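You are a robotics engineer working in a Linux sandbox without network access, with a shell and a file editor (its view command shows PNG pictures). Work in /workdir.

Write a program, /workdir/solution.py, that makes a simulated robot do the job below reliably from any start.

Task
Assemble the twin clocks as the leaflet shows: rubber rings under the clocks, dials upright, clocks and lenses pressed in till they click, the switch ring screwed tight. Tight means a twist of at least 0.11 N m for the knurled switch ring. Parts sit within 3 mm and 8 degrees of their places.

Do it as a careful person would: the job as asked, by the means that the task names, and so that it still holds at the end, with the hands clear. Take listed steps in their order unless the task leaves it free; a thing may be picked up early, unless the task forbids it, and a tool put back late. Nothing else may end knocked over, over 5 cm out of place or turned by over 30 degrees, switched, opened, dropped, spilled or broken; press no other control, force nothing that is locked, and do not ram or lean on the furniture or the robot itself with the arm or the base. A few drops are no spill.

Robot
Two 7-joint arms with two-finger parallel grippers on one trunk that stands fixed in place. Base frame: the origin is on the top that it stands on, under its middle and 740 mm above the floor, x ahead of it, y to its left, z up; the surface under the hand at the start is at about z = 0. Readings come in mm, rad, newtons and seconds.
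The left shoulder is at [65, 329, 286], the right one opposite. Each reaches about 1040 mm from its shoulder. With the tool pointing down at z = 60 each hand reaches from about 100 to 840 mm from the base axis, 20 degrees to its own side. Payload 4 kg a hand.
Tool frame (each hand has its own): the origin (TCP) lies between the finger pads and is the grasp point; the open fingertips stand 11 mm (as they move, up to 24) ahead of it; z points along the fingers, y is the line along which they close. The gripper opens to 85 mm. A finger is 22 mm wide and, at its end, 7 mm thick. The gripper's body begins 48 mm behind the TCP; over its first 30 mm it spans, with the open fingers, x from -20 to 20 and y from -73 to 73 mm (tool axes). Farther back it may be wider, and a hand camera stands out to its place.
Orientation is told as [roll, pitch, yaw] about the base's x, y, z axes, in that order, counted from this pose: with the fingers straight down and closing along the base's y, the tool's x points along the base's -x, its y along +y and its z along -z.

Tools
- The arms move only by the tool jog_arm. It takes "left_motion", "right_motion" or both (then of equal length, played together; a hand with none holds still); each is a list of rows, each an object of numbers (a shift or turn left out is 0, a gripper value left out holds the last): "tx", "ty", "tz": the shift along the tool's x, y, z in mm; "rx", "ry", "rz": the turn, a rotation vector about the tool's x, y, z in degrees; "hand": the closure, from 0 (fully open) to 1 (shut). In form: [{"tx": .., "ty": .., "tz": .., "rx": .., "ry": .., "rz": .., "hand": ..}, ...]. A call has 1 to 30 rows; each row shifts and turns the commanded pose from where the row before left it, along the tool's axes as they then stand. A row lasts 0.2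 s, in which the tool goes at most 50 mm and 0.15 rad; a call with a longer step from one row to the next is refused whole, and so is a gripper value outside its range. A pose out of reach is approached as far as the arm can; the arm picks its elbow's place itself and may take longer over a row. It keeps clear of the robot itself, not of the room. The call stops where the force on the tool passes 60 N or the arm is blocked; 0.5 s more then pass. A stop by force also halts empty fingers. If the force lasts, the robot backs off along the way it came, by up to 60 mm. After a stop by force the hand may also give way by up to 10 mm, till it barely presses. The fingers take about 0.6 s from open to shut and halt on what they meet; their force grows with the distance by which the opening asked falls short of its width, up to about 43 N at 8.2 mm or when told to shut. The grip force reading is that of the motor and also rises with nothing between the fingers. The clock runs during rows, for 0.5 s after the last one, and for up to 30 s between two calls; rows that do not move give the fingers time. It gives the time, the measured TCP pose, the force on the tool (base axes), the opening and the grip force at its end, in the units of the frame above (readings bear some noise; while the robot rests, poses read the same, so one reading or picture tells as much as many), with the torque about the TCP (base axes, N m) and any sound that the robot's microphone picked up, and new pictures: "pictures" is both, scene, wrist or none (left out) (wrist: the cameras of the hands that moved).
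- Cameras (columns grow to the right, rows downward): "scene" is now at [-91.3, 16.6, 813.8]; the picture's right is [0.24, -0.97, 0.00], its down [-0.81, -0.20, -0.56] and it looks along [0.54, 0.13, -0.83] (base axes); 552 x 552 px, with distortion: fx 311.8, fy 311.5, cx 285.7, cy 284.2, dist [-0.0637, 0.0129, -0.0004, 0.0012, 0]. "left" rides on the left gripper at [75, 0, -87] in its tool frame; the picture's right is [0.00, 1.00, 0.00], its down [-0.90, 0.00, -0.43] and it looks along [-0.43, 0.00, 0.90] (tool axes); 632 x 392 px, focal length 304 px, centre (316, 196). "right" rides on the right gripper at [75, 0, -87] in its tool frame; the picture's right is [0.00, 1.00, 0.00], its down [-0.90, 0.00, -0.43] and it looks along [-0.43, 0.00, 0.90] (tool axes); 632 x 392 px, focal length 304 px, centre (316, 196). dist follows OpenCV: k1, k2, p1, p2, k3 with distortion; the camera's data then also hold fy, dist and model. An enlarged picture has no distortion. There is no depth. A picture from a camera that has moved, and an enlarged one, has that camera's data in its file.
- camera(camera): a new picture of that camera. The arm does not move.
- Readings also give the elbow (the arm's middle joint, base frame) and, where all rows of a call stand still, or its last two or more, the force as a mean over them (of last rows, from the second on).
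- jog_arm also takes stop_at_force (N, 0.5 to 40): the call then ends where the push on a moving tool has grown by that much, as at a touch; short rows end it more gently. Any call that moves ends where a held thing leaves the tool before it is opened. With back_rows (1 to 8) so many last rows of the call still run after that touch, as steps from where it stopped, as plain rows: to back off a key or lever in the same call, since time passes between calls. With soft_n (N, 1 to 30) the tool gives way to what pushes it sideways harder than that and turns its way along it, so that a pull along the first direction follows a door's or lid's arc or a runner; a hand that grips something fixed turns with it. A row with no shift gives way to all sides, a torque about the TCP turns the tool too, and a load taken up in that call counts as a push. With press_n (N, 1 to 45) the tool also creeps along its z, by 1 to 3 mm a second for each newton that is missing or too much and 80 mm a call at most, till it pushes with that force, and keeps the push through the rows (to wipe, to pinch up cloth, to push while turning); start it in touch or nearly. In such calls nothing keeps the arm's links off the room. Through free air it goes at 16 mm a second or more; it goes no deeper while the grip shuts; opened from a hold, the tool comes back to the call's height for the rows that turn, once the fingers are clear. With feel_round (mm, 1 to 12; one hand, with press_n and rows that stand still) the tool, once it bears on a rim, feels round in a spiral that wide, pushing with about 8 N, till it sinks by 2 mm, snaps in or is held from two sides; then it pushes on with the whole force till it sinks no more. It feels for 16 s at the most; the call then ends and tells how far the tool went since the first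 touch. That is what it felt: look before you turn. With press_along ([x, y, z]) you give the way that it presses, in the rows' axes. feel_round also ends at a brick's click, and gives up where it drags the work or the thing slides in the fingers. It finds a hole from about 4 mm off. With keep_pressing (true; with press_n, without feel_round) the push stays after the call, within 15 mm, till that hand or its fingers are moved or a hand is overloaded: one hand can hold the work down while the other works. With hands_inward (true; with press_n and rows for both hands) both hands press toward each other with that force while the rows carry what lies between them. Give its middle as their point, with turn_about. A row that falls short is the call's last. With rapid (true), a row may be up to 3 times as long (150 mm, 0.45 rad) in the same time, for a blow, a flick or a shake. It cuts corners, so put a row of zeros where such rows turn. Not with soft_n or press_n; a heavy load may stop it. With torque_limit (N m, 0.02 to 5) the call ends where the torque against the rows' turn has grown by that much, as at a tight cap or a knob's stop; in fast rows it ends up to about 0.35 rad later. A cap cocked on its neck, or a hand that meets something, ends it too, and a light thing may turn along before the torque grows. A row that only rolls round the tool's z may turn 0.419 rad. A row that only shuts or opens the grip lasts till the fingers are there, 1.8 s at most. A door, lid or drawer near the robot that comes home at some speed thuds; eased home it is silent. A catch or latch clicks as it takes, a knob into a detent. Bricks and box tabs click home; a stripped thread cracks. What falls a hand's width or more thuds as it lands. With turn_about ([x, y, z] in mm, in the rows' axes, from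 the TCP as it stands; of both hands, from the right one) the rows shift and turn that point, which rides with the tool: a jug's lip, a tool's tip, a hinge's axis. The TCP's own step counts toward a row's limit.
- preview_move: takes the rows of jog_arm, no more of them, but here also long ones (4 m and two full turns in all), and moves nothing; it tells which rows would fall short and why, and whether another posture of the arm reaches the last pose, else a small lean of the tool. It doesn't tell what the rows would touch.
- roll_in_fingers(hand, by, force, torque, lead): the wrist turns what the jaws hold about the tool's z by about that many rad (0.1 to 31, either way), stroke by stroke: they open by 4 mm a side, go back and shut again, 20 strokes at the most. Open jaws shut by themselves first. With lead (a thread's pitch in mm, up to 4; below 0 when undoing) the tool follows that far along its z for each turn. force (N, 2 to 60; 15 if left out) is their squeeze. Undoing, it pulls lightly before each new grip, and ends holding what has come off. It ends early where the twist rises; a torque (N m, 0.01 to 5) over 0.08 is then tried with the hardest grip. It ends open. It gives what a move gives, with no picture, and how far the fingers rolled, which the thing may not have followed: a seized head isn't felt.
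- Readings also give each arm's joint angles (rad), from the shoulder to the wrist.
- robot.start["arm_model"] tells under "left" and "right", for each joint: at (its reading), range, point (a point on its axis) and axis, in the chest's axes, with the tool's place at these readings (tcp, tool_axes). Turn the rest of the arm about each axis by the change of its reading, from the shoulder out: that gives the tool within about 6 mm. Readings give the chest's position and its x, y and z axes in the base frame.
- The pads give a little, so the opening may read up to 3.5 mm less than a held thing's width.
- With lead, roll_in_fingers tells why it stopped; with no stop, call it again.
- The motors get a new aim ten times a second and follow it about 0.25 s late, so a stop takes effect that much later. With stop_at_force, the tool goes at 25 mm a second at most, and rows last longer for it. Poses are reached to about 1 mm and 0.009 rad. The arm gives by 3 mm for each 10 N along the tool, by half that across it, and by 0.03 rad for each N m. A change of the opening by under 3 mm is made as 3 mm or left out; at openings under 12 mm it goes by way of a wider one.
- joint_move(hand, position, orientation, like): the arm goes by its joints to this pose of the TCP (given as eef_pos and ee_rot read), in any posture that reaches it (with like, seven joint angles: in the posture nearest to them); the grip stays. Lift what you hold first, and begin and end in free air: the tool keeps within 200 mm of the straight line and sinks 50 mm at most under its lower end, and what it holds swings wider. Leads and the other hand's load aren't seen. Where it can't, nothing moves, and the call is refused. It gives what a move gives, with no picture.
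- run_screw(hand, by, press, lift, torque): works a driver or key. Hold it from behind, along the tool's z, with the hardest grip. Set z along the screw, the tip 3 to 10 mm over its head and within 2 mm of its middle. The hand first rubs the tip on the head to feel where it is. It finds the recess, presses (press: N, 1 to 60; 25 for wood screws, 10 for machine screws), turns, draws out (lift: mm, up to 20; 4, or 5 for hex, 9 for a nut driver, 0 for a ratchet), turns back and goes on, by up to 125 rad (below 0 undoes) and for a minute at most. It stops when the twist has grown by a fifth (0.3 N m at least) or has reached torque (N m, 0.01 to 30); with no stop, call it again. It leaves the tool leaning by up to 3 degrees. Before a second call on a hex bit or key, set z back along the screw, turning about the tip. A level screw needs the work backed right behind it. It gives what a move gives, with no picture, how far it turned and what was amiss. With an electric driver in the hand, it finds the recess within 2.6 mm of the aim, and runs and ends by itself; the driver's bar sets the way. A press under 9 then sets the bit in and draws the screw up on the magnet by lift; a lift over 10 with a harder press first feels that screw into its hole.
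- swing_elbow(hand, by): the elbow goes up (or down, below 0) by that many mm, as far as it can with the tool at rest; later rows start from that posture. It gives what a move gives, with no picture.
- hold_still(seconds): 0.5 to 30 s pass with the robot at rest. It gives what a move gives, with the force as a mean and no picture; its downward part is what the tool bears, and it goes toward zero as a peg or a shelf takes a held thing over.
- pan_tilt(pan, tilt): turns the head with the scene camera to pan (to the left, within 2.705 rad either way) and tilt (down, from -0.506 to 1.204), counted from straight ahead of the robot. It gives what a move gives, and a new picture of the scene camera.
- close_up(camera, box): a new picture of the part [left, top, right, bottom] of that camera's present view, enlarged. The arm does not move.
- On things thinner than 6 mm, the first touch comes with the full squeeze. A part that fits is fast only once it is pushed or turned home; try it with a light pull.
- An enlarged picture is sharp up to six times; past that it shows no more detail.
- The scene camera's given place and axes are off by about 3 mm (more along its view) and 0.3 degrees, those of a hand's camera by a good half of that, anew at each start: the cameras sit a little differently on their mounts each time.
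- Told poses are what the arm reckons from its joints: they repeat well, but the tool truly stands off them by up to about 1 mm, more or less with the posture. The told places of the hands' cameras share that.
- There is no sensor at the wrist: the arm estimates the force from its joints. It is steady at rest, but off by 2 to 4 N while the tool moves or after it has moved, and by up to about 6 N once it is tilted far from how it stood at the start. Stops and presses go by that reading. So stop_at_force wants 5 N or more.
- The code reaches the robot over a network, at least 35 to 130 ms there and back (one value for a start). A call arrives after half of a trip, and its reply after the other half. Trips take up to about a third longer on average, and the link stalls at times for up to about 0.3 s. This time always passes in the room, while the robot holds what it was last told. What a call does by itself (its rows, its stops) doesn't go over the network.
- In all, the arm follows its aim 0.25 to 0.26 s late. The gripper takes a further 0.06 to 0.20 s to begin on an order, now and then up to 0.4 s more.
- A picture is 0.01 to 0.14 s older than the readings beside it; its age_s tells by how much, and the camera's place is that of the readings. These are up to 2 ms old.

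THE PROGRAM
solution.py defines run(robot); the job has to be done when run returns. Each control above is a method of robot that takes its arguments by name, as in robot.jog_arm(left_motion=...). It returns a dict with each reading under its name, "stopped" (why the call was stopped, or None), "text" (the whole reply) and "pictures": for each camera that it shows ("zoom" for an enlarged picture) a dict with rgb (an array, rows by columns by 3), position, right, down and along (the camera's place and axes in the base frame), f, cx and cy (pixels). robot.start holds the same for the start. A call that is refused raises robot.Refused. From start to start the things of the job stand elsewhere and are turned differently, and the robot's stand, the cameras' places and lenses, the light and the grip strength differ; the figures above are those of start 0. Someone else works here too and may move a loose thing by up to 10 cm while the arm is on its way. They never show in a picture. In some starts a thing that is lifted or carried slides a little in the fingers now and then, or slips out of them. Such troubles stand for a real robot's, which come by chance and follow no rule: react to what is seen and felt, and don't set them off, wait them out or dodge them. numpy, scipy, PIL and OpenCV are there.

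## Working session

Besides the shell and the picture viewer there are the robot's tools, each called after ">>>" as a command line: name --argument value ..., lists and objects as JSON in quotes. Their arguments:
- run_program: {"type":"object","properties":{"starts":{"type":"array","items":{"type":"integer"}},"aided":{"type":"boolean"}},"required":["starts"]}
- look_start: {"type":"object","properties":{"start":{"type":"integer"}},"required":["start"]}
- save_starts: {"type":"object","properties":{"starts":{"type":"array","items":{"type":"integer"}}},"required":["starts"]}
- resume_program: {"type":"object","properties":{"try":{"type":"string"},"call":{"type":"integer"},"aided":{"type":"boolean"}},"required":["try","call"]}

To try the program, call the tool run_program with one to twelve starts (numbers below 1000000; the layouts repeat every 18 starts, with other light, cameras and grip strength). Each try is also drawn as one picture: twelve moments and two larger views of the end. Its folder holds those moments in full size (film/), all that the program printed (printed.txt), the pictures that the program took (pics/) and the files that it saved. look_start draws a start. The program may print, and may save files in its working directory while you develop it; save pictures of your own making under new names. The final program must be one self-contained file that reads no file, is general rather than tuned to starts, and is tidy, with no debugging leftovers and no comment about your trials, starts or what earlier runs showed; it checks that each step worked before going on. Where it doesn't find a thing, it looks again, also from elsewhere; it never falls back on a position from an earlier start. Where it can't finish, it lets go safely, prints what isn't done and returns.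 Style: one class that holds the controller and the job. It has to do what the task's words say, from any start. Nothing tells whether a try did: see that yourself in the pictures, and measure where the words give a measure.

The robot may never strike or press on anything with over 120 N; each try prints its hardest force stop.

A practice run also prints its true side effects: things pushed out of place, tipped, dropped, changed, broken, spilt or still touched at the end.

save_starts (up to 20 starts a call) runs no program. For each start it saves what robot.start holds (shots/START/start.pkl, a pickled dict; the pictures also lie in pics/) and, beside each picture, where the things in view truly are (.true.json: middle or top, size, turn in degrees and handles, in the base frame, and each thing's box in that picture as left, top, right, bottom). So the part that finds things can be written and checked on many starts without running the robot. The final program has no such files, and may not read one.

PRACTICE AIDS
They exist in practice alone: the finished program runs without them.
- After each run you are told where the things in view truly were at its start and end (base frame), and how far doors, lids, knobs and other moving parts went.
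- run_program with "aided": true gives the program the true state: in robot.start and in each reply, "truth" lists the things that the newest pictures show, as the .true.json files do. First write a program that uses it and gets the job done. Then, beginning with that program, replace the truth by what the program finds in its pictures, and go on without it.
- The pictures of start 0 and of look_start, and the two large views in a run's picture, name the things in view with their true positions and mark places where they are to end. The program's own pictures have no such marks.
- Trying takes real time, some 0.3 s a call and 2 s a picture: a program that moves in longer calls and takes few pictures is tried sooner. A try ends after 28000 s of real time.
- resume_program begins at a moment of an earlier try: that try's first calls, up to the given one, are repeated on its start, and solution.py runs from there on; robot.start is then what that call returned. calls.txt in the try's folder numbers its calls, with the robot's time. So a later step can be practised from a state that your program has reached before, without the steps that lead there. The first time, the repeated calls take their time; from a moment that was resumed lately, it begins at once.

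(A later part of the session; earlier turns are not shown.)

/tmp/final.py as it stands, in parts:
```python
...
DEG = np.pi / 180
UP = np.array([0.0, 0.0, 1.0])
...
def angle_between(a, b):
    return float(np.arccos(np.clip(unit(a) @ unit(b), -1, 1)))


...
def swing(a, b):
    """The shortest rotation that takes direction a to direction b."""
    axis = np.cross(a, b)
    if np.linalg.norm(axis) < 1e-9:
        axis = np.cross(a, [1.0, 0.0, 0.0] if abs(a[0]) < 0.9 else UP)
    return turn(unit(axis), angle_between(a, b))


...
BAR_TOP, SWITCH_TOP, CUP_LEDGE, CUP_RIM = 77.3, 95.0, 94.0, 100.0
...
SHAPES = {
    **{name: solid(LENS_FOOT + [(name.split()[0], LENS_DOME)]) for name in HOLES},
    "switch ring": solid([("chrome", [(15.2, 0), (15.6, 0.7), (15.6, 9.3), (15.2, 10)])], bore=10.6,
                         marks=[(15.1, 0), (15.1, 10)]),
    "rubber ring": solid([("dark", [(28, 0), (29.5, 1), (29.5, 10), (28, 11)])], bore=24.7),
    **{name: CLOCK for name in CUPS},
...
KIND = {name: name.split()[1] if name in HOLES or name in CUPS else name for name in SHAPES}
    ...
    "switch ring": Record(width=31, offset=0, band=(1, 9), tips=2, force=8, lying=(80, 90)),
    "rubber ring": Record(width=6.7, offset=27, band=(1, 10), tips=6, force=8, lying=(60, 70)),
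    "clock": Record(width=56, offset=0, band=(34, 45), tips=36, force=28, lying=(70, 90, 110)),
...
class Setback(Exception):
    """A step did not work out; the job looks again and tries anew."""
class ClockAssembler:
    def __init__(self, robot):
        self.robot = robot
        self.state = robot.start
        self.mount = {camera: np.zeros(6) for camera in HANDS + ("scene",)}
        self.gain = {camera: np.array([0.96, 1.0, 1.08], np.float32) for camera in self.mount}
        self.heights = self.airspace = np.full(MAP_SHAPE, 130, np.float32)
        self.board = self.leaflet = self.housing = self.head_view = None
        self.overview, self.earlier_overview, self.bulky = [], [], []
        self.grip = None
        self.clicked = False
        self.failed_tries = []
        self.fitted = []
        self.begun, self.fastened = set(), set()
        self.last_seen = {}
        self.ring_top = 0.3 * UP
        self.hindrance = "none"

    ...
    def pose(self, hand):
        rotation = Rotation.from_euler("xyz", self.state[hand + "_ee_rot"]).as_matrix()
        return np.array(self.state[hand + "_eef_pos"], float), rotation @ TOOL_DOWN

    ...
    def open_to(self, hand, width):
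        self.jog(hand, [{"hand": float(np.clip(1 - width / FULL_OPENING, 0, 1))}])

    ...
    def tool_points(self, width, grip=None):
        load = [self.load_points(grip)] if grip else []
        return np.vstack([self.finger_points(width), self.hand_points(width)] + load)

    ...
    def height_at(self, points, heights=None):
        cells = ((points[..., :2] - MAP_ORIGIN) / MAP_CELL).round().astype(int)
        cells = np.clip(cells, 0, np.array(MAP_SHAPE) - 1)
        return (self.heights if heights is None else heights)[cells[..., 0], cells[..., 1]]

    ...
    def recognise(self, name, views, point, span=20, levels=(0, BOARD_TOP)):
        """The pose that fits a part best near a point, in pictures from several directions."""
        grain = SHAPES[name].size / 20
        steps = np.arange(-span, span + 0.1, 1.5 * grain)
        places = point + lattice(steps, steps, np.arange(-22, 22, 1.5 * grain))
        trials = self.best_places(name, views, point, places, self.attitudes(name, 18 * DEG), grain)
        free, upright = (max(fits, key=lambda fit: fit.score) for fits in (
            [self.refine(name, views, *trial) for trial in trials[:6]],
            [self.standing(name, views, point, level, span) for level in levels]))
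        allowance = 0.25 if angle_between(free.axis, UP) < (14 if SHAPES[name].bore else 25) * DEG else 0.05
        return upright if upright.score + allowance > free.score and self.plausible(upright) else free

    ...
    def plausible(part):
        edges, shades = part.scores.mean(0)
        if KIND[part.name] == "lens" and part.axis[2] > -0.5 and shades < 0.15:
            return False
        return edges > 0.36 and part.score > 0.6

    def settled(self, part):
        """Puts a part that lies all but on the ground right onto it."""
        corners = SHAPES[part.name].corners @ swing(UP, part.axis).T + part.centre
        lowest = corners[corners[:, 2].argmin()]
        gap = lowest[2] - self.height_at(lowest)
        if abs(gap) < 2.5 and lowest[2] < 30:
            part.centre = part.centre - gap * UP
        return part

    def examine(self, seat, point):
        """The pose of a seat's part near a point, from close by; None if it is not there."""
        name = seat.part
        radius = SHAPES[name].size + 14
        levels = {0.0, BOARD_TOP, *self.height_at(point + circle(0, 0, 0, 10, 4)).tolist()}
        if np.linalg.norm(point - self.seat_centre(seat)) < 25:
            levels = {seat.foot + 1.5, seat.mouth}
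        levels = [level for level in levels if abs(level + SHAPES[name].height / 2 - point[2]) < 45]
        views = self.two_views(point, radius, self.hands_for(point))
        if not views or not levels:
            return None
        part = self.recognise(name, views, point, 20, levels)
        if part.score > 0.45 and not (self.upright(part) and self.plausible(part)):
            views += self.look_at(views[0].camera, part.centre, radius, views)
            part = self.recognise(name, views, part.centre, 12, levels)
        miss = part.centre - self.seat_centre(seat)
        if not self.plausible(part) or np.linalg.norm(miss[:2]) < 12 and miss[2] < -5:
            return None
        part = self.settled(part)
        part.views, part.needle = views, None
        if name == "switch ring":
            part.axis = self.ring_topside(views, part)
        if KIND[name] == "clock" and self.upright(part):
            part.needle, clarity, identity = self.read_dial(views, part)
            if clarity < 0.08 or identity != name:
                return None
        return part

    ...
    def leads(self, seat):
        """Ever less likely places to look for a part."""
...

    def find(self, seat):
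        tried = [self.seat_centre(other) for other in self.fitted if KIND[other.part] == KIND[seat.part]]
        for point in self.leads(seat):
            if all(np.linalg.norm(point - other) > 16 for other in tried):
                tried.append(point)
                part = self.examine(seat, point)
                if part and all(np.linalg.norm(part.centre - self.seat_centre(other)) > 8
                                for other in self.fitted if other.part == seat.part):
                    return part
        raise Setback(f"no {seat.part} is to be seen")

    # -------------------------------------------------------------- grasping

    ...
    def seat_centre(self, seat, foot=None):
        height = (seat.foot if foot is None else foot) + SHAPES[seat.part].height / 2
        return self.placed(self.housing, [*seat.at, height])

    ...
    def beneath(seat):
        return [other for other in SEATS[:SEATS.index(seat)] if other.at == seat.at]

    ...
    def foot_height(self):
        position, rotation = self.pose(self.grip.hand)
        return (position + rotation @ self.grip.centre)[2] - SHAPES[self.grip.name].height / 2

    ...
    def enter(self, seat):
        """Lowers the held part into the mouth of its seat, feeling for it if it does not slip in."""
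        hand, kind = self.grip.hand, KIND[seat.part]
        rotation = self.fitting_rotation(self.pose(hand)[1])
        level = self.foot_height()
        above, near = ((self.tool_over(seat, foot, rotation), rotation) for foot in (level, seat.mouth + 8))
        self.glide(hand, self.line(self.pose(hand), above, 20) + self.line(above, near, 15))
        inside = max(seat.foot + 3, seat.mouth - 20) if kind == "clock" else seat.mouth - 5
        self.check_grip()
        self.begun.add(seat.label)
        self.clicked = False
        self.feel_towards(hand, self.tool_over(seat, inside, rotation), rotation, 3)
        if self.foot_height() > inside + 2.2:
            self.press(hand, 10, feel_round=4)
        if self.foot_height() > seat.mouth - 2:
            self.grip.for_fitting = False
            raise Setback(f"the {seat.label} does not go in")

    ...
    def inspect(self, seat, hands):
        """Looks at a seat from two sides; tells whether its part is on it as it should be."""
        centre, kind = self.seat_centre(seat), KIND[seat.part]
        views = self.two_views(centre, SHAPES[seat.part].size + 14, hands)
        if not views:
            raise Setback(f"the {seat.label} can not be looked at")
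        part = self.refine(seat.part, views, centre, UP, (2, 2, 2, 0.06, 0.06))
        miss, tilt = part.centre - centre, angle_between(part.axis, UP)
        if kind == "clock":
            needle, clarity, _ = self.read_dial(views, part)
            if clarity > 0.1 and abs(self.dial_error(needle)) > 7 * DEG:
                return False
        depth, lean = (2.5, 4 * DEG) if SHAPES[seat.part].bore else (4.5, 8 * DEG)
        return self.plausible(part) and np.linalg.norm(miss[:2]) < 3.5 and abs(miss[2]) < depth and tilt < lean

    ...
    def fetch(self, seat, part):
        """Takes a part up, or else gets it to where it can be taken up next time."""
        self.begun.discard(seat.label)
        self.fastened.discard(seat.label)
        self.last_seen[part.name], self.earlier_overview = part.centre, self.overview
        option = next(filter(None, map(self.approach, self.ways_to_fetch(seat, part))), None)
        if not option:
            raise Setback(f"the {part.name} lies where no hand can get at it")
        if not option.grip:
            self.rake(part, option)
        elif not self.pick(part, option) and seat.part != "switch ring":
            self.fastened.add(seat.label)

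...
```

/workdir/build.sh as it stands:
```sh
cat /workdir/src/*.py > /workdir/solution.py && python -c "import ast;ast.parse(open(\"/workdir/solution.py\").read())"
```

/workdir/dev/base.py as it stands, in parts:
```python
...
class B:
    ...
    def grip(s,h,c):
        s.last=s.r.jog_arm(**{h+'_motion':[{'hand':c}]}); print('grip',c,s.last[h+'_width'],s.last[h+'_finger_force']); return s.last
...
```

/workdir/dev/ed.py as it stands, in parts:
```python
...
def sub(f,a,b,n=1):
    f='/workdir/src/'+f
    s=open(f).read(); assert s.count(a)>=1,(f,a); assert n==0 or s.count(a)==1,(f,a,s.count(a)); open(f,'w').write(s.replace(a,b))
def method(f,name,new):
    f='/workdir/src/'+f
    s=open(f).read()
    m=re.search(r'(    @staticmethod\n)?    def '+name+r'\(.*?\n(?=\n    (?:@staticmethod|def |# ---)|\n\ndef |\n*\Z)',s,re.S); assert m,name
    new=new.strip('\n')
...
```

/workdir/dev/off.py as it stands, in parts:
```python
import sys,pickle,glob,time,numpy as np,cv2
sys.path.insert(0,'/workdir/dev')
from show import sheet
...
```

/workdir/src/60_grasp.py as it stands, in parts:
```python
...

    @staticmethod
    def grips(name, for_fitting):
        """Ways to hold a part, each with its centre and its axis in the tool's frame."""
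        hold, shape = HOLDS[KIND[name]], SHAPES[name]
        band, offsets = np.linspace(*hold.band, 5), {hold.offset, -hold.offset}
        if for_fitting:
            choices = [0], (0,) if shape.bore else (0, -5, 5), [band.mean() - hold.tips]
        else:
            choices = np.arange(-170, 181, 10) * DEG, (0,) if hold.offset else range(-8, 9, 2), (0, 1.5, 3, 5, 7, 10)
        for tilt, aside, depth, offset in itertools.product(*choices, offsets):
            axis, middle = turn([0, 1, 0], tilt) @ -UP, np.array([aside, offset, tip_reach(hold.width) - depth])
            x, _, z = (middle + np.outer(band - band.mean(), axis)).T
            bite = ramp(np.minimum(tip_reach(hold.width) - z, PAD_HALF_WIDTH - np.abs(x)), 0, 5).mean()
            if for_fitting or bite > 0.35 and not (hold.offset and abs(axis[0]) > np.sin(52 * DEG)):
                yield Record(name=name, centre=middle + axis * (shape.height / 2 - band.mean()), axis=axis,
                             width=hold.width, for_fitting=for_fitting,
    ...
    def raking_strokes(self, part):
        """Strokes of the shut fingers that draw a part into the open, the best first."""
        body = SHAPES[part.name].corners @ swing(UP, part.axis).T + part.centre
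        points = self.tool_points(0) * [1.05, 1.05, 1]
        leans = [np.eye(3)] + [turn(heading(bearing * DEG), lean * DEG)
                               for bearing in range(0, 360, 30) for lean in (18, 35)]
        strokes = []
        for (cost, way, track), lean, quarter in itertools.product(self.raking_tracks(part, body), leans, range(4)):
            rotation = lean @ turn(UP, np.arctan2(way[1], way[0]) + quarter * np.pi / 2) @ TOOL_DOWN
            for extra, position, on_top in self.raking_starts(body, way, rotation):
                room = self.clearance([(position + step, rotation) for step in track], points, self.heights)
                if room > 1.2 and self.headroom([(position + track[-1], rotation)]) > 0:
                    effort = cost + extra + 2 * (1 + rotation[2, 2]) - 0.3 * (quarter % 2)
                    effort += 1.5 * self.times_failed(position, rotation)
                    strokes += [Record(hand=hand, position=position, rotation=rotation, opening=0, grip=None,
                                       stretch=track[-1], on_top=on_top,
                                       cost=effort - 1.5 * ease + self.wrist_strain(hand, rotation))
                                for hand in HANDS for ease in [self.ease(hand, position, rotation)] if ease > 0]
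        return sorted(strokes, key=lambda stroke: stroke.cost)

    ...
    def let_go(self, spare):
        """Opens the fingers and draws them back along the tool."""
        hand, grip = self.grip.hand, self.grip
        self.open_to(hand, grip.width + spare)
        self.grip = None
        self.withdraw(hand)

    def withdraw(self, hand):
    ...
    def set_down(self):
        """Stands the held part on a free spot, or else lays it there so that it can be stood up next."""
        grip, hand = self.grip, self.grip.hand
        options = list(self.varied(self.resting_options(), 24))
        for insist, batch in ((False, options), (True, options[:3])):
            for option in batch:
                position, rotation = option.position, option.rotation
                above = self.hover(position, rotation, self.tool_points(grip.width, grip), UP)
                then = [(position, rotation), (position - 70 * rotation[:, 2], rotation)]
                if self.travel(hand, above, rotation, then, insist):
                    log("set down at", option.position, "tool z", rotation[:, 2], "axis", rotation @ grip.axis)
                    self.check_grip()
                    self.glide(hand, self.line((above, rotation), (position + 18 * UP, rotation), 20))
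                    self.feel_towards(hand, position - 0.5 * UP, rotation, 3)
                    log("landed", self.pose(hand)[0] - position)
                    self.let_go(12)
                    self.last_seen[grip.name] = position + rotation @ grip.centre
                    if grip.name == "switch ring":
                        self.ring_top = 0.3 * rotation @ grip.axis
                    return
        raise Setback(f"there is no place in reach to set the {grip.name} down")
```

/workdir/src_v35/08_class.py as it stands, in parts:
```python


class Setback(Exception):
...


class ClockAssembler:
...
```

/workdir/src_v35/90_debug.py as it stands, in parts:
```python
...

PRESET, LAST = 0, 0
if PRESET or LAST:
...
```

```bash
cd /workdir && python - <<'EOF'
import sys; sys.path.insert(0,'/workdir/dev')
from ed import *
sub('06_models.py', 'Record(width=6.7, offset=27,', 'Record(width=6.7, offset=26,')
sub('70_job.py', """        depth, lean = (2.5, 4 * DEG) if SHAPES[seat.part].bore else (4.5, 8 * DEG)
""", """        if kind == "rubber ring" and part.scores[:, 0].mean() < 0.7:
            return False
        depth, lean = (2.5, 4 * DEG) if SHAPES[seat.part].bore else (4.5, 8 * DEG)
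""")
sub('50_parts.py', """        allowance = 0.25 if angle_between(free.axis, UP) < (14 if SHAPES[name].bore else 25) * DEG else 0.05
""", """        nearly_upright = angle_between(free.axis, UP) < (14 if SHAPES[name].bore else 25) * DEG
        allowance = (0.1 if name == "rubber ring" else 0.25) if nearly_upright else 0.05
""")
sub('70_job.py', """        if self.foot_height() > seat.mouth - 2:
            self.grip.for_fitting = False
""", """        if self.foot_height() > (CUP_LEDGE if kind == "clock" else seat.mouth) - 2:
            self.grip.for_fitting = False
            self.fitted = [other for other in self.fitted if other not in self.beneath(seat)]
""")
sub('70_job.py', '''        """Lowers the held part into the mouth of its seat, feeling for it if it does not slip in."""
''', '''        """Lowers the held part into the mouth of its seat, feeling for it if it does not slip in.

        If a clock will not go in, the ring beneath it has to be looked at again."""
''')
sub('55_search.py', '''    def settled(self, part):
        """Puts a part that lies all but on the ground right onto it."""
        corners = SHAPES[part.name].corners @ swing(UP, part.axis).T + part.centre
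''', '''    @staticmethod
    def body(part):
        return SHAPES[part.name].corners @ swing(UP, part.axis).T + part.centre

    def sunken(self, part, seat):
        """Whether a pose would put a part deeper into the housing than it can go."""
        corners, miss = self.body(part), part.centre - self.seat_centre(seat)
        if part.axis[2] < 0.8 and np.mean(corners[:, 2] < self.height_at(corners) - 8) > 0.4:
            return True
        return np.linalg.norm(miss[:2]) < 12 and miss[2] < -5

    def settled(self, part):
        """Puts a part that lies all but on the ground right onto it."""
        corners = self.body(part)
''')
sub('55_search.py', """        miss = part.centre - self.seat_centre(seat)
        if not self.plausible(part) or np.linalg.norm(miss[:2]) < 12 and miss[2] < -5:
""", """        if not self.plausible(part) or self.sunken(part, seat):
""")
sub('60_grasp.py', """        body = SHAPES[part.name].corners @ swing(UP, part.axis).T + part.centre
        points = self.tool_points(0) * [1.05, 1.05, 1]
""", """        body, points = self.body(part), self.tool_points(0) * [1.05, 1.05, 1]
""")
method('55_search.py', 'find', '''    def find(self, seat):
        """A seat's part; not the twin that is fitted, nor, for one round, one that no hand could get at."""
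        tried = [self.seat_centre(other) for other in self.fitted if KIND[other.part] == KIND[seat.part]]
        shunned, self.dead_ends = tried + self.dead_ends, []
        for point in self.leads(seat):
            if all(np.linalg.norm(point - other) > 16 for other in tried):
                tried.append(point)
                part = self.examine(seat, point)
                if part and all(np.linalg.norm(part.centre - other) > 9 for other in shunned):
                    return part
        raise Setback(f"no {seat.part} is to be seen")
''')
sub('08_class.py', "        self.failed_tries = []\n", "        self.failed_tries, self.dead_ends = [], []\n")
sub('70_job.py', """        if not option:
            raise Setback(f"the {part.name} lies""", """        if not option:
            self.dead_ends = [part.centre]
            raise Setback(f"the {part.name} lies""")
sub('60_grasp.py', """        hand, grip = self.grip.hand, self.grip
        self.open_to(hand, grip.width + spare)
""", """        hand, grip = self.grip.hand, self.grip
        position, rotation = self.pose(hand)
        self.last_seen[grip.name] = position + rotation @ grip.centre
        self.open_to(hand, grip.width + spare)
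""")
sub('60_grasp.py', """                    self.last_seen[grip.name] = position + rotation @ grip.centre
                    if grip.name""", """                    if grip.name""")
EOF
sed -n 1,200p src/55_search.py | grep -n "def \|^$" | head -5; tail -14 src/55_search.py; cat src/45_survey.py src/42_setup.py; python final.py /tmp/final.py
```

```text
1:    def ease(self, hand, position, rotation=TOOL_DOWN):
4:
5:    def hands_for(self, point):
7:
8:    def two_views(self, point, radius, hands):
        yield from self.candidates(name, views, strictness=0.5)[:8]

    def find(self, seat):
        """A seat's part; not the twin that is fitted, nor, for one round, one that no hand could get at."""
        tried = [self.seat_centre(other) for other in self.fitted if KIND[other.part] == KIND[seat.part]]
        shunned, self.dead_ends = tried + self.dead_ends, []
        for point in self.leads(seat):
            if all(np.linalg.norm(point - other) > 16 for other in tried):
                tried.append(point)
                part = self.examine(seat, point)
                if part and all(np.linalg.norm(part.centre - other) > 9 for other in shunned):
                    return part
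        raise Setback(f"no {seat.part} is to be seen")

    def fixtures(self):
        """Outlines, at their tops, of the housing with what is fitted to it."""
        fitted = [circle(*seat.at, seat.foot + SHAPES[seat.part].height, SHAPES[seat.part].radius)
                  for seat in self.fitted]
        return [self.placed(self.housing, block) for block in HOUSING_BLOCKS + fitted]

    def leaflet_sheet(self):
        return self.placed(self.leaflet, on_leaflet(rectangle(0, 297, -212, 212, 0)))

    def draw_maps(self):
        """The heights of what stands fixed, and those that a travelling hand keeps above."""
        def raised(heights, tops):
            for top in tops:
                cells = ((top[:, :2] - MAP_ORIGIN) / MAP_CELL * 16).round().astype(np.int32)[:, ::-1]
                layer = cv2.fillConvexPoly(np.zeros_like(heights), cv2.convexHull(cells.copy()), top[0, 2], shift=4)
                heights = np.maximum(heights, layer)
            return heights

        slope = np.tan(LEAFLET_LEAN)
        bench = [self.placed(self.board, top) for top in (rectangle(-110, 110, -280, 280, BOARD_TOP), LENS_HOLDER)]
        bench += [self.placed(self.leaflet, rectangle(z * slope - 3, 180, -214, 214, z)) for z in range(4, 272, 4)]
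        bench = raised(np.zeros(MAP_SHAPE, np.float32), bench + self.fixtures())
        margin = cv2.getStructuringElement(cv2.MORPH_ELLIPSE, (9, 9))
        self.heights = raised(bench, ROBOT_BLOCKS)
        self.airspace = np.maximum(self.heights, np.maximum(cv2.dilate(bench, margin), CLUTTER_HEIGHT))

    def blocking(self, on_housing):
        """Bodies in whose outlines no part is looked for."""
        blocks = ROBOT_BLOCKS + ([] if on_housing else self.fixtures())
        bodies = [np.vstack([np.minimum(top, [np.inf, np.inf, 300]), top * [1, 1, 0]]) for top in blocks]
        return bodies + [self.leaflet_sheet()]

    def grounded(self, view, pixel, lift):
        """The point that shows at a pixel, if it is so far over the map."""
        ray = self.on_level(view, pixel, np.arange(135.0, 0, -2)[:, None])
        return ray[np.argmax(ray[:, 2] <= np.minimum(self.height_at(ray), CUP_RIM) + lift)]

    def sightings(self, view, sign, on_housing):
        """Points where a view shows a sign of a part, each with how well it does."""
        shade, band, lacking, lift, _ = sign
        grain, middle = 1.5, np.array(view.image.shape[1::-1]) / 2
        middle = self.on_level(view, middle, BOARD_TOP + lift)
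        top = self.redrawn(self.masked(view, self.blocking(on_housing)), middle, 400, grain, -UP)

        def share(name, inner, outer):
            steps = np.arange(-round(outer / grain), round(outer / grain) + 1) * grain
            radii = np.hypot(steps, steps[:, None])
            kernel = ((radii >= inner) & (radii <= outer)).astype(np.float32)
            has, seen = (cv2.filter2D(image, -1, kernel / kernel.sum())
                         for image in (self.shade(top, name) * top.seen, top.seen))
            return has / np.maximum(seen, 0.6), seen

        score = share(shade, *band)[0]
        for has, seen in (share(shade if on_housing else "taken", *other) for other in lacking):
            score -= 0.7 * has + 0.3 * (1 - seen)
        peaks = (score >= cv2.dilate(score, np.ones((17, 17), np.uint8))) & (score > 0.12)
        found = []
        for row, column in zip(*np.nonzero(peaks)):
            point = self.grounded(top, (column, row), lift)
            if ((BENCH_AREA[0] < point[:2]) & (point[:2] < BENCH_AREA[1])).all():
                darkness = sample(self.shade(top, "dim"), self.project(top, point + circle(0, 0, 8, 10))).mean()
                found.append(Record(point=point, score=float(score[row, column]), darkness=darkness))
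        return found

    def head_zoom(self, x, y):
        """The head camera's enlarged picture round a point, given in the board's frame."""
        size = self.head_view.image.shape[0]
        half = 0.31 * self.head_view.focal
        pixel = np.clip(self.project(self.head_view, self.placed(self.board, [x, y, 0])), half, size - half)
        return self.enlarged("scene", np.r_[pixel - half, pixel + half])

    def take_overview(self):
        for hand in HANDS:
            self.park(hand)
        self.overview = [self.head_zoom(-30, y) for y in (200, -150)]

    def spot_housing(self):
        place, score = self.spot_flat(self.overview, housing_model(self.fitted), self.board, 170,
                                      np.arange(0, 360, 6) * DEG, 2.5)
        log("spot housing", place, score)
        if score < 1.2:
            raise Setback("the housing is not in sight")
        return place

    def calibrate(self, hand):
        """Finds the true mount of a hand's camera, and the housing's place, in pictures from several sides."""
        self.use(hand)
        views, model, middle = [], housing_model(self.fitted), np.r_[self.housing[:2], 85]
        for yaw in (0, 90, 180, 45, 135):
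            rotation = turn(UP, SIDE[hand] * yaw * DEG) @ TOOL_DOWN
            eye = middle - rotation @ CAMERA_AXES @ [0, -44, 220]
            if len(views) < 3 and self.travel(hand, eye - rotation @ CAMERA_AT, rotation):
                views.append(self.close_up(hand, middle, 99))
        if views:
            self.balance(views)
            headings = self.housing[2] + np.arange(-6, 7, 2) * DEG
            spots = np.array([self.spot_flat([view], model, self.housing, 20, headings, 1.2)[0] for view in views])
            shifts = np.vstack([np.c_[np.eye(2), -view.axes[:2, :2]] for view in views] + [0.2 * np.eye(4)[2:]])
            rough = np.linalg.lstsq(shifts, np.r_[spots[:, :2].ravel(), 0, 0], rcond=None)[0]
            self.mount[hand][:2] += rough[2:]
            place, quality = self.fit_flat(views, model, np.r_[rough[:2], spots[:, 2].mean()],
                                           (5, 4, 3, 3, 2, 2, 1.5, 1, 1), 0.4, mount_slack=(2, 2, 2) + (0.003,) * 3)
            log("calibrate", hand, len(views), place, quality, self.mount[hand] * [1, 1, 1, 1e3, 1e3, 1e3])
            if quality < 0.6:
                self.mount[hand] = np.zeros(6)
                raise Setback(f"the {hand} camera's pictures of the housing do not agree")
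            self.housing = place

    def calibrate_head(self):
        """Corrects the head camera by the housing, whose place the hands know better."""
        model = housing_model(self.fitted)
        self.take_overview()
        place, _ = self.spot_flat(self.overview, model, self.housing, 30, self.housing[2:], 1.5)
        self.mount["scene"][:3] += np.r_[self.housing[:2] - place[:2], 0] @ self.head_view.told[1]
        views = [self.remount(view, self.mount["scene"]) for view in self.overview]
        _, quality = self.fit_flat(views, model, self.housing, (7, 6, 4, 3, 2, 1.5), 0.8,
                                   slack=(1e-3, 1e-3, 1e-5), mount_slack=(3, 3, 4, 0.005, 0.005, 0.005))
        log("head", quality)
        if quality < 0.55:
            self.mount["scene"] = np.zeros(6)
            raise Setback("the head camera and the hands' cameras do not agree")
        self.remount(self.head_view, self.mount["scene"])
        self.board, _ = self.fit_flat(views, BOARD, self.board, (10, 7, 5, 3, 2), 1.0)
        self.leaflet, _ = self.fit_flat(views + [self.head_view], LEAFLET, self.leaflet, (10, 7, 5, 3), 1.5)

    def learn_bench(self, pan):
        """Finds the board, the leaflet and the housing, and calibrates all cameras."""
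        for hand in HANDS:
            self.park(hand)
        self.state = self.robot.pan_tilt(pan=pan, tilt=1.1)
        self.head_view = self.view("scene", self.state["pictures"]["scene"])
        self.balance([self.head_view])
        self.board, score = self.spot_flat([self.head_view], BOARD, (300, 60), 200, np.arange(-30, 31, 3) * DEG, 4)
        if score < 0.8:
            raise Setback("the board is not in sight")
        self.take_overview()
        self.leaflet, _ = self.spot_flat([self.head_view], LEAFLET, self.placed(self.board, [190, 0, 0]), 200,
                                         self.board[2] + np.arange(-24, 25, 3) * DEG, 4)
        self.housing = self.spot_housing()
        self.draw_maps()
        for hand in HANDS:
            self.calibrate(hand)
        self.calibrate_head()
        self.draw_maps()
        return True

    def track_housing(self, views, span, turns, reaches, grain):
        """The housing's place and how well it fits: about where it was, unless it fits clearly better elsewhere."""
        model = housing_model(self.fitted)
        stayed = self.fit_flat(views, model, self.housing, reaches, grain, slack=(3, 3, 0.02))
        if stayed[1] > 0.8:
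            return stayed
        place, _ = self.spot_flat(views, model, self.housing, span, self.housing[2] + turns, 3 * grain)
        moved = self.fit_flat(views, model, place, (reaches[0] * 1.5, *reaches), grain)
        log("track", stayed[0] - self.housing, stayed[1], moved[0] - self.housing, moved[1])
        return moved if moved[1] > stayed[1] + 0.08 else stayed

    def survey(self):
        """A fresh look over the bench, which notes the loose clocks and a housing that has been moved."""
        self.take_overview()
        place, quality = self.track_housing(self.overview, 120, np.arange(-48, 49, 4) * DEG, (5, 4, 3, 2, 1.5), 0.8)
        log("survey", place - self.housing, quality)
        if quality > 0.35 and np.abs((place - self.housing) * [1, 1, 80]).max() > 4:
            self.housing = place
        self.draw_maps()
        self.bulky = self.candidates("white clock", self.overview)

1993 lines; long: []
debug left: []
attrs never read: set()
```

```bash
cd /workdir && awk '$0 ~ / 37[3-9]\.[0-9]/' runs/036_start502/calls.txt | cut -c1-140 | head; sed -i 's/^PRESET, LAST = 0, 0/PRESET, LAST = 4, 7/' src/90_debug.py; sh build.sh
```

```text
215 373.2 s jog_arm
216 375.3 s hold_still
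217 376.3 s jog_arm
218 377.6 s jog_arm
219 377.7 s preview_move
```

>>> resume_program --try "036_start502" --call 218

```text
start 502: the program ran to its end; ended at 632 s after 188 calls; force stops 0; side effects: none; picture: runs/037_start502/film.png
truly, at the start (base frame, mm): clock housing middle [319.0, 50.0, 59.0], turned -90.0 degrees; rubber mounting ring middle [422.0, 280.0, 24.0], turned 111.0 degrees; rubber mounting ring middle [361.0, 193.0, 24.0], turned -90.0 degrees; green lamp lens middle [261.0, 240.0, 30.0], turned -90.0 degrees; orange lamp lens middle [261.0, 195.0, 30.0], turned -90.0 degrees; blue lamp lens middle [200.0, 250.0, 12.0], turned -90.0 degrees; black speedometer middle [366.0, -175.0, 42.0], turned -70.0 degrees; white rev counter middle [366.0, -95.0, 42.0], turned -115.0 degrees; knurled switch ring middle [266.0, -130.0, 23.0], turned -90.0 degrees; clocks leaflet middle [586.0, 97.0, 133.0], turned -89.0 degrees; clock parts board middle [321.0, 50.0, 13.0], turned -90.0 degrees; yellow duster middle [359.0, -493.0, 22.0], its own corners [[418.0, -470.0, 5.0], [465.0, -534.0, 17.0], [309.0, -435.0, 43.0], [354.0, -403.0, 1.0]], 20% lying open
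truly, at the end (base frame, mm): clock housing middle [319.0, 50.0, 59.0], turned -90.0 degrees; rubber mounting ring middle [369.0, 101.0, 100.0], turned 158.0 degrees; rubber mounting ring middle [368.0, 1.0, 100.0], turned -87.0 degrees; green lamp lens middle [303.0, 87.0, 79.0], turned 134.0 degrees; orange lamp lens middle [303.0, 51.0, 79.0], turned 180.0 degrees; blue lamp lens middle [303.0, 15.0, 79.0], turned -74.0 degrees; black speedometer middle [369.0, 100.0, 95.0], turned -90.0 degrees; white rev counter middle [308.0, -78.0, 42.0], turned -118.0 degrees; knurled switch ring middle [252.0, 51.0, 91.0], turned -66.0 degrees; yellow duster middle [359.0, -493.0, 22.0], its own corners [[418.0, -470.0, 5.0], [465.0, -534.0, 17.0], [309.0, -435.0, 43.0], [354.0, -403.0, 1.0]], 20% lying open; water tub middle [516.0, 550.0, 28.0], turned -90.0 degrees
The twin clocks are assembled.
```

```bash
cd /workdir && awk '/^----- rubber/{p=1} /^----- black/{p=0} p' runs/037_start502/log.txt | cut -c1-200 | grep -v "^survey\|^width" | head -40; sed -i 's/^PRESET, LAST = 4, 7/PRESET, LAST = 0, 0/' src/90_debug.py; sh build.sh
```

```text
----- rubber ring under the black clock 417.0
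track [ 0.02  0.04 -0.  ] 0.72 [ 0.02  0.04 -0.  ] 0.72
examine rubber ring [368.91 101.28 100.  ] -> [366.42  99.74 101.5 ] [0. 0. 1.] [0.68 0.54 0.65 0.38]
sits? rubber ring under the black clock [-0.12  0.36  0.56] 2.01 [0.57 0.07 0.55 0.2 ]
options 30 ['r5.2', 'r5.2', 'r5.2', 'r5.3']
grasp right [ 0.   26.   24.72] [ 0.  0. -1.] tool z [-0. -0. -1.] x [ 0.06  1.   -0.  ] 23.7 5.23
confirm [-0.68 -0.38  0.  ] [0.64 0.35] 0.0
closed 7.1 29.3 [-0.4, -1.4, 1.8]
sight seat [-0.14 -0.24 -0.22] 0.89
in hand [-0.18  0.36 -2.17] [0.41 0.26] lower [-0.04  0.05 -0.49] 0.59
   askew [ 0.01  0.01 -5.19] 8.09 0.85
   touch [0.15 0.42 5.29] [-0.3, -1.8, 2.6] stopped in row 5 (right hand): the force on the tool changed by as much as was asked; the commanded pose now lies on the row's line, as far along as t
enter foot 100.15 95.0 [ -0.29   8.31 131.61] [-1.1, -2.3, 9.4] []
press 10 {'feel_round': 4} [379.8 127.  124.1] [ -0.69   8.31 132.41] [-0.6, -4.0, 9.7] ['the right tool went since the first touch: [-6.6, 6.4, -0.8]']
felt foot 99.27
Setback: the rubber ring under the black clock does not go in 
recover width 7.1 [380.  127.1 124. ] []
----- rubber ring under the black clock 469.2
in hand [ 0.98  0.36 -1.66] [0.53 0.33] lower [ 0.8   0.18 -1.58] 0.84
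   askew [ 1.56  0.07 -3.1 ] 0.38 0.84
set down at [ 235.08 -182.15   62.99] tool z [ 0.36 -0.71 -0.61] axis [-0.43  0.75  0.5 ]
landed [-0.78  0.85 -0.19]
----- rubber ring under the black clock 488.1
unfold right [-1.648, 0.253, -1.035, 1.936, 0.246, 1.087, 2.431]
examine rubber ring [368.96 100.84 100.  ] -> [369.45 101.07  89.71] [ 0.02 -0.01  1.  ] [ 0.6  -0.6   0.62 -0.43]
examine rubber ring [ 271.71 -194.15   23.  ] -> [ 270.36 -194.98   23.5 ] [-0. -0.  1.] [0.87 0.52 0.93 0.47]
options 30 ['l0.0', 'l0.0', 'l0.0', 'l0.0']
grasp left [ 0.   26.   24.72] [ 0.  0. -1.] tool z [ 0.  0. -1.] x [-0.29 -0.96 -0.  ] 23.7 0.0
confirm [ 0.01  0.13 -0.  ] [0.86 0.52] 0.01
closed 7.1 28.5 [1.0, -0.5, 1.5]
track [ 0.43  0.24 -0.  ] 0.74 [5.72 0.68 0.01] 0.38
sight seat [ 0.43  0.24 -0.15] 0.74
in hand [-1.1  -0.57 -2.41] [0.5 0.3] lower [ 0.03 -0.1   7.04] 0.31
   askew [-2.04  0.01 -0.81] 0.08 0.82
enter foot 96.38 95.0 [ 0.   -0.69 73.28] [-1.3, 0.0, 3.9] []
press 8 {} [394.   92.4 124.5] [-0.11 -0.69 73.28] [-0.5, 1.0, 8.0] []
pressed foot 96.33 94.5
sits? rubber ring under the black clock [-0.02  0.6  -0.05] 0.63 [0.87 0.48 0.83 0.37]
----- rubber ring under the white clock 544.0
track [-0.31 -0.06  0.01] 0.75 [-0.3  -0.05  0.01] 0.75
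```

```bash
cd /workdir && grep -n "^PRESET\|^DROPS" solution.py
```

```text
2091:PRESET, LAST = 0, 0
2101:DROPS, TRENCH = 0, False
```

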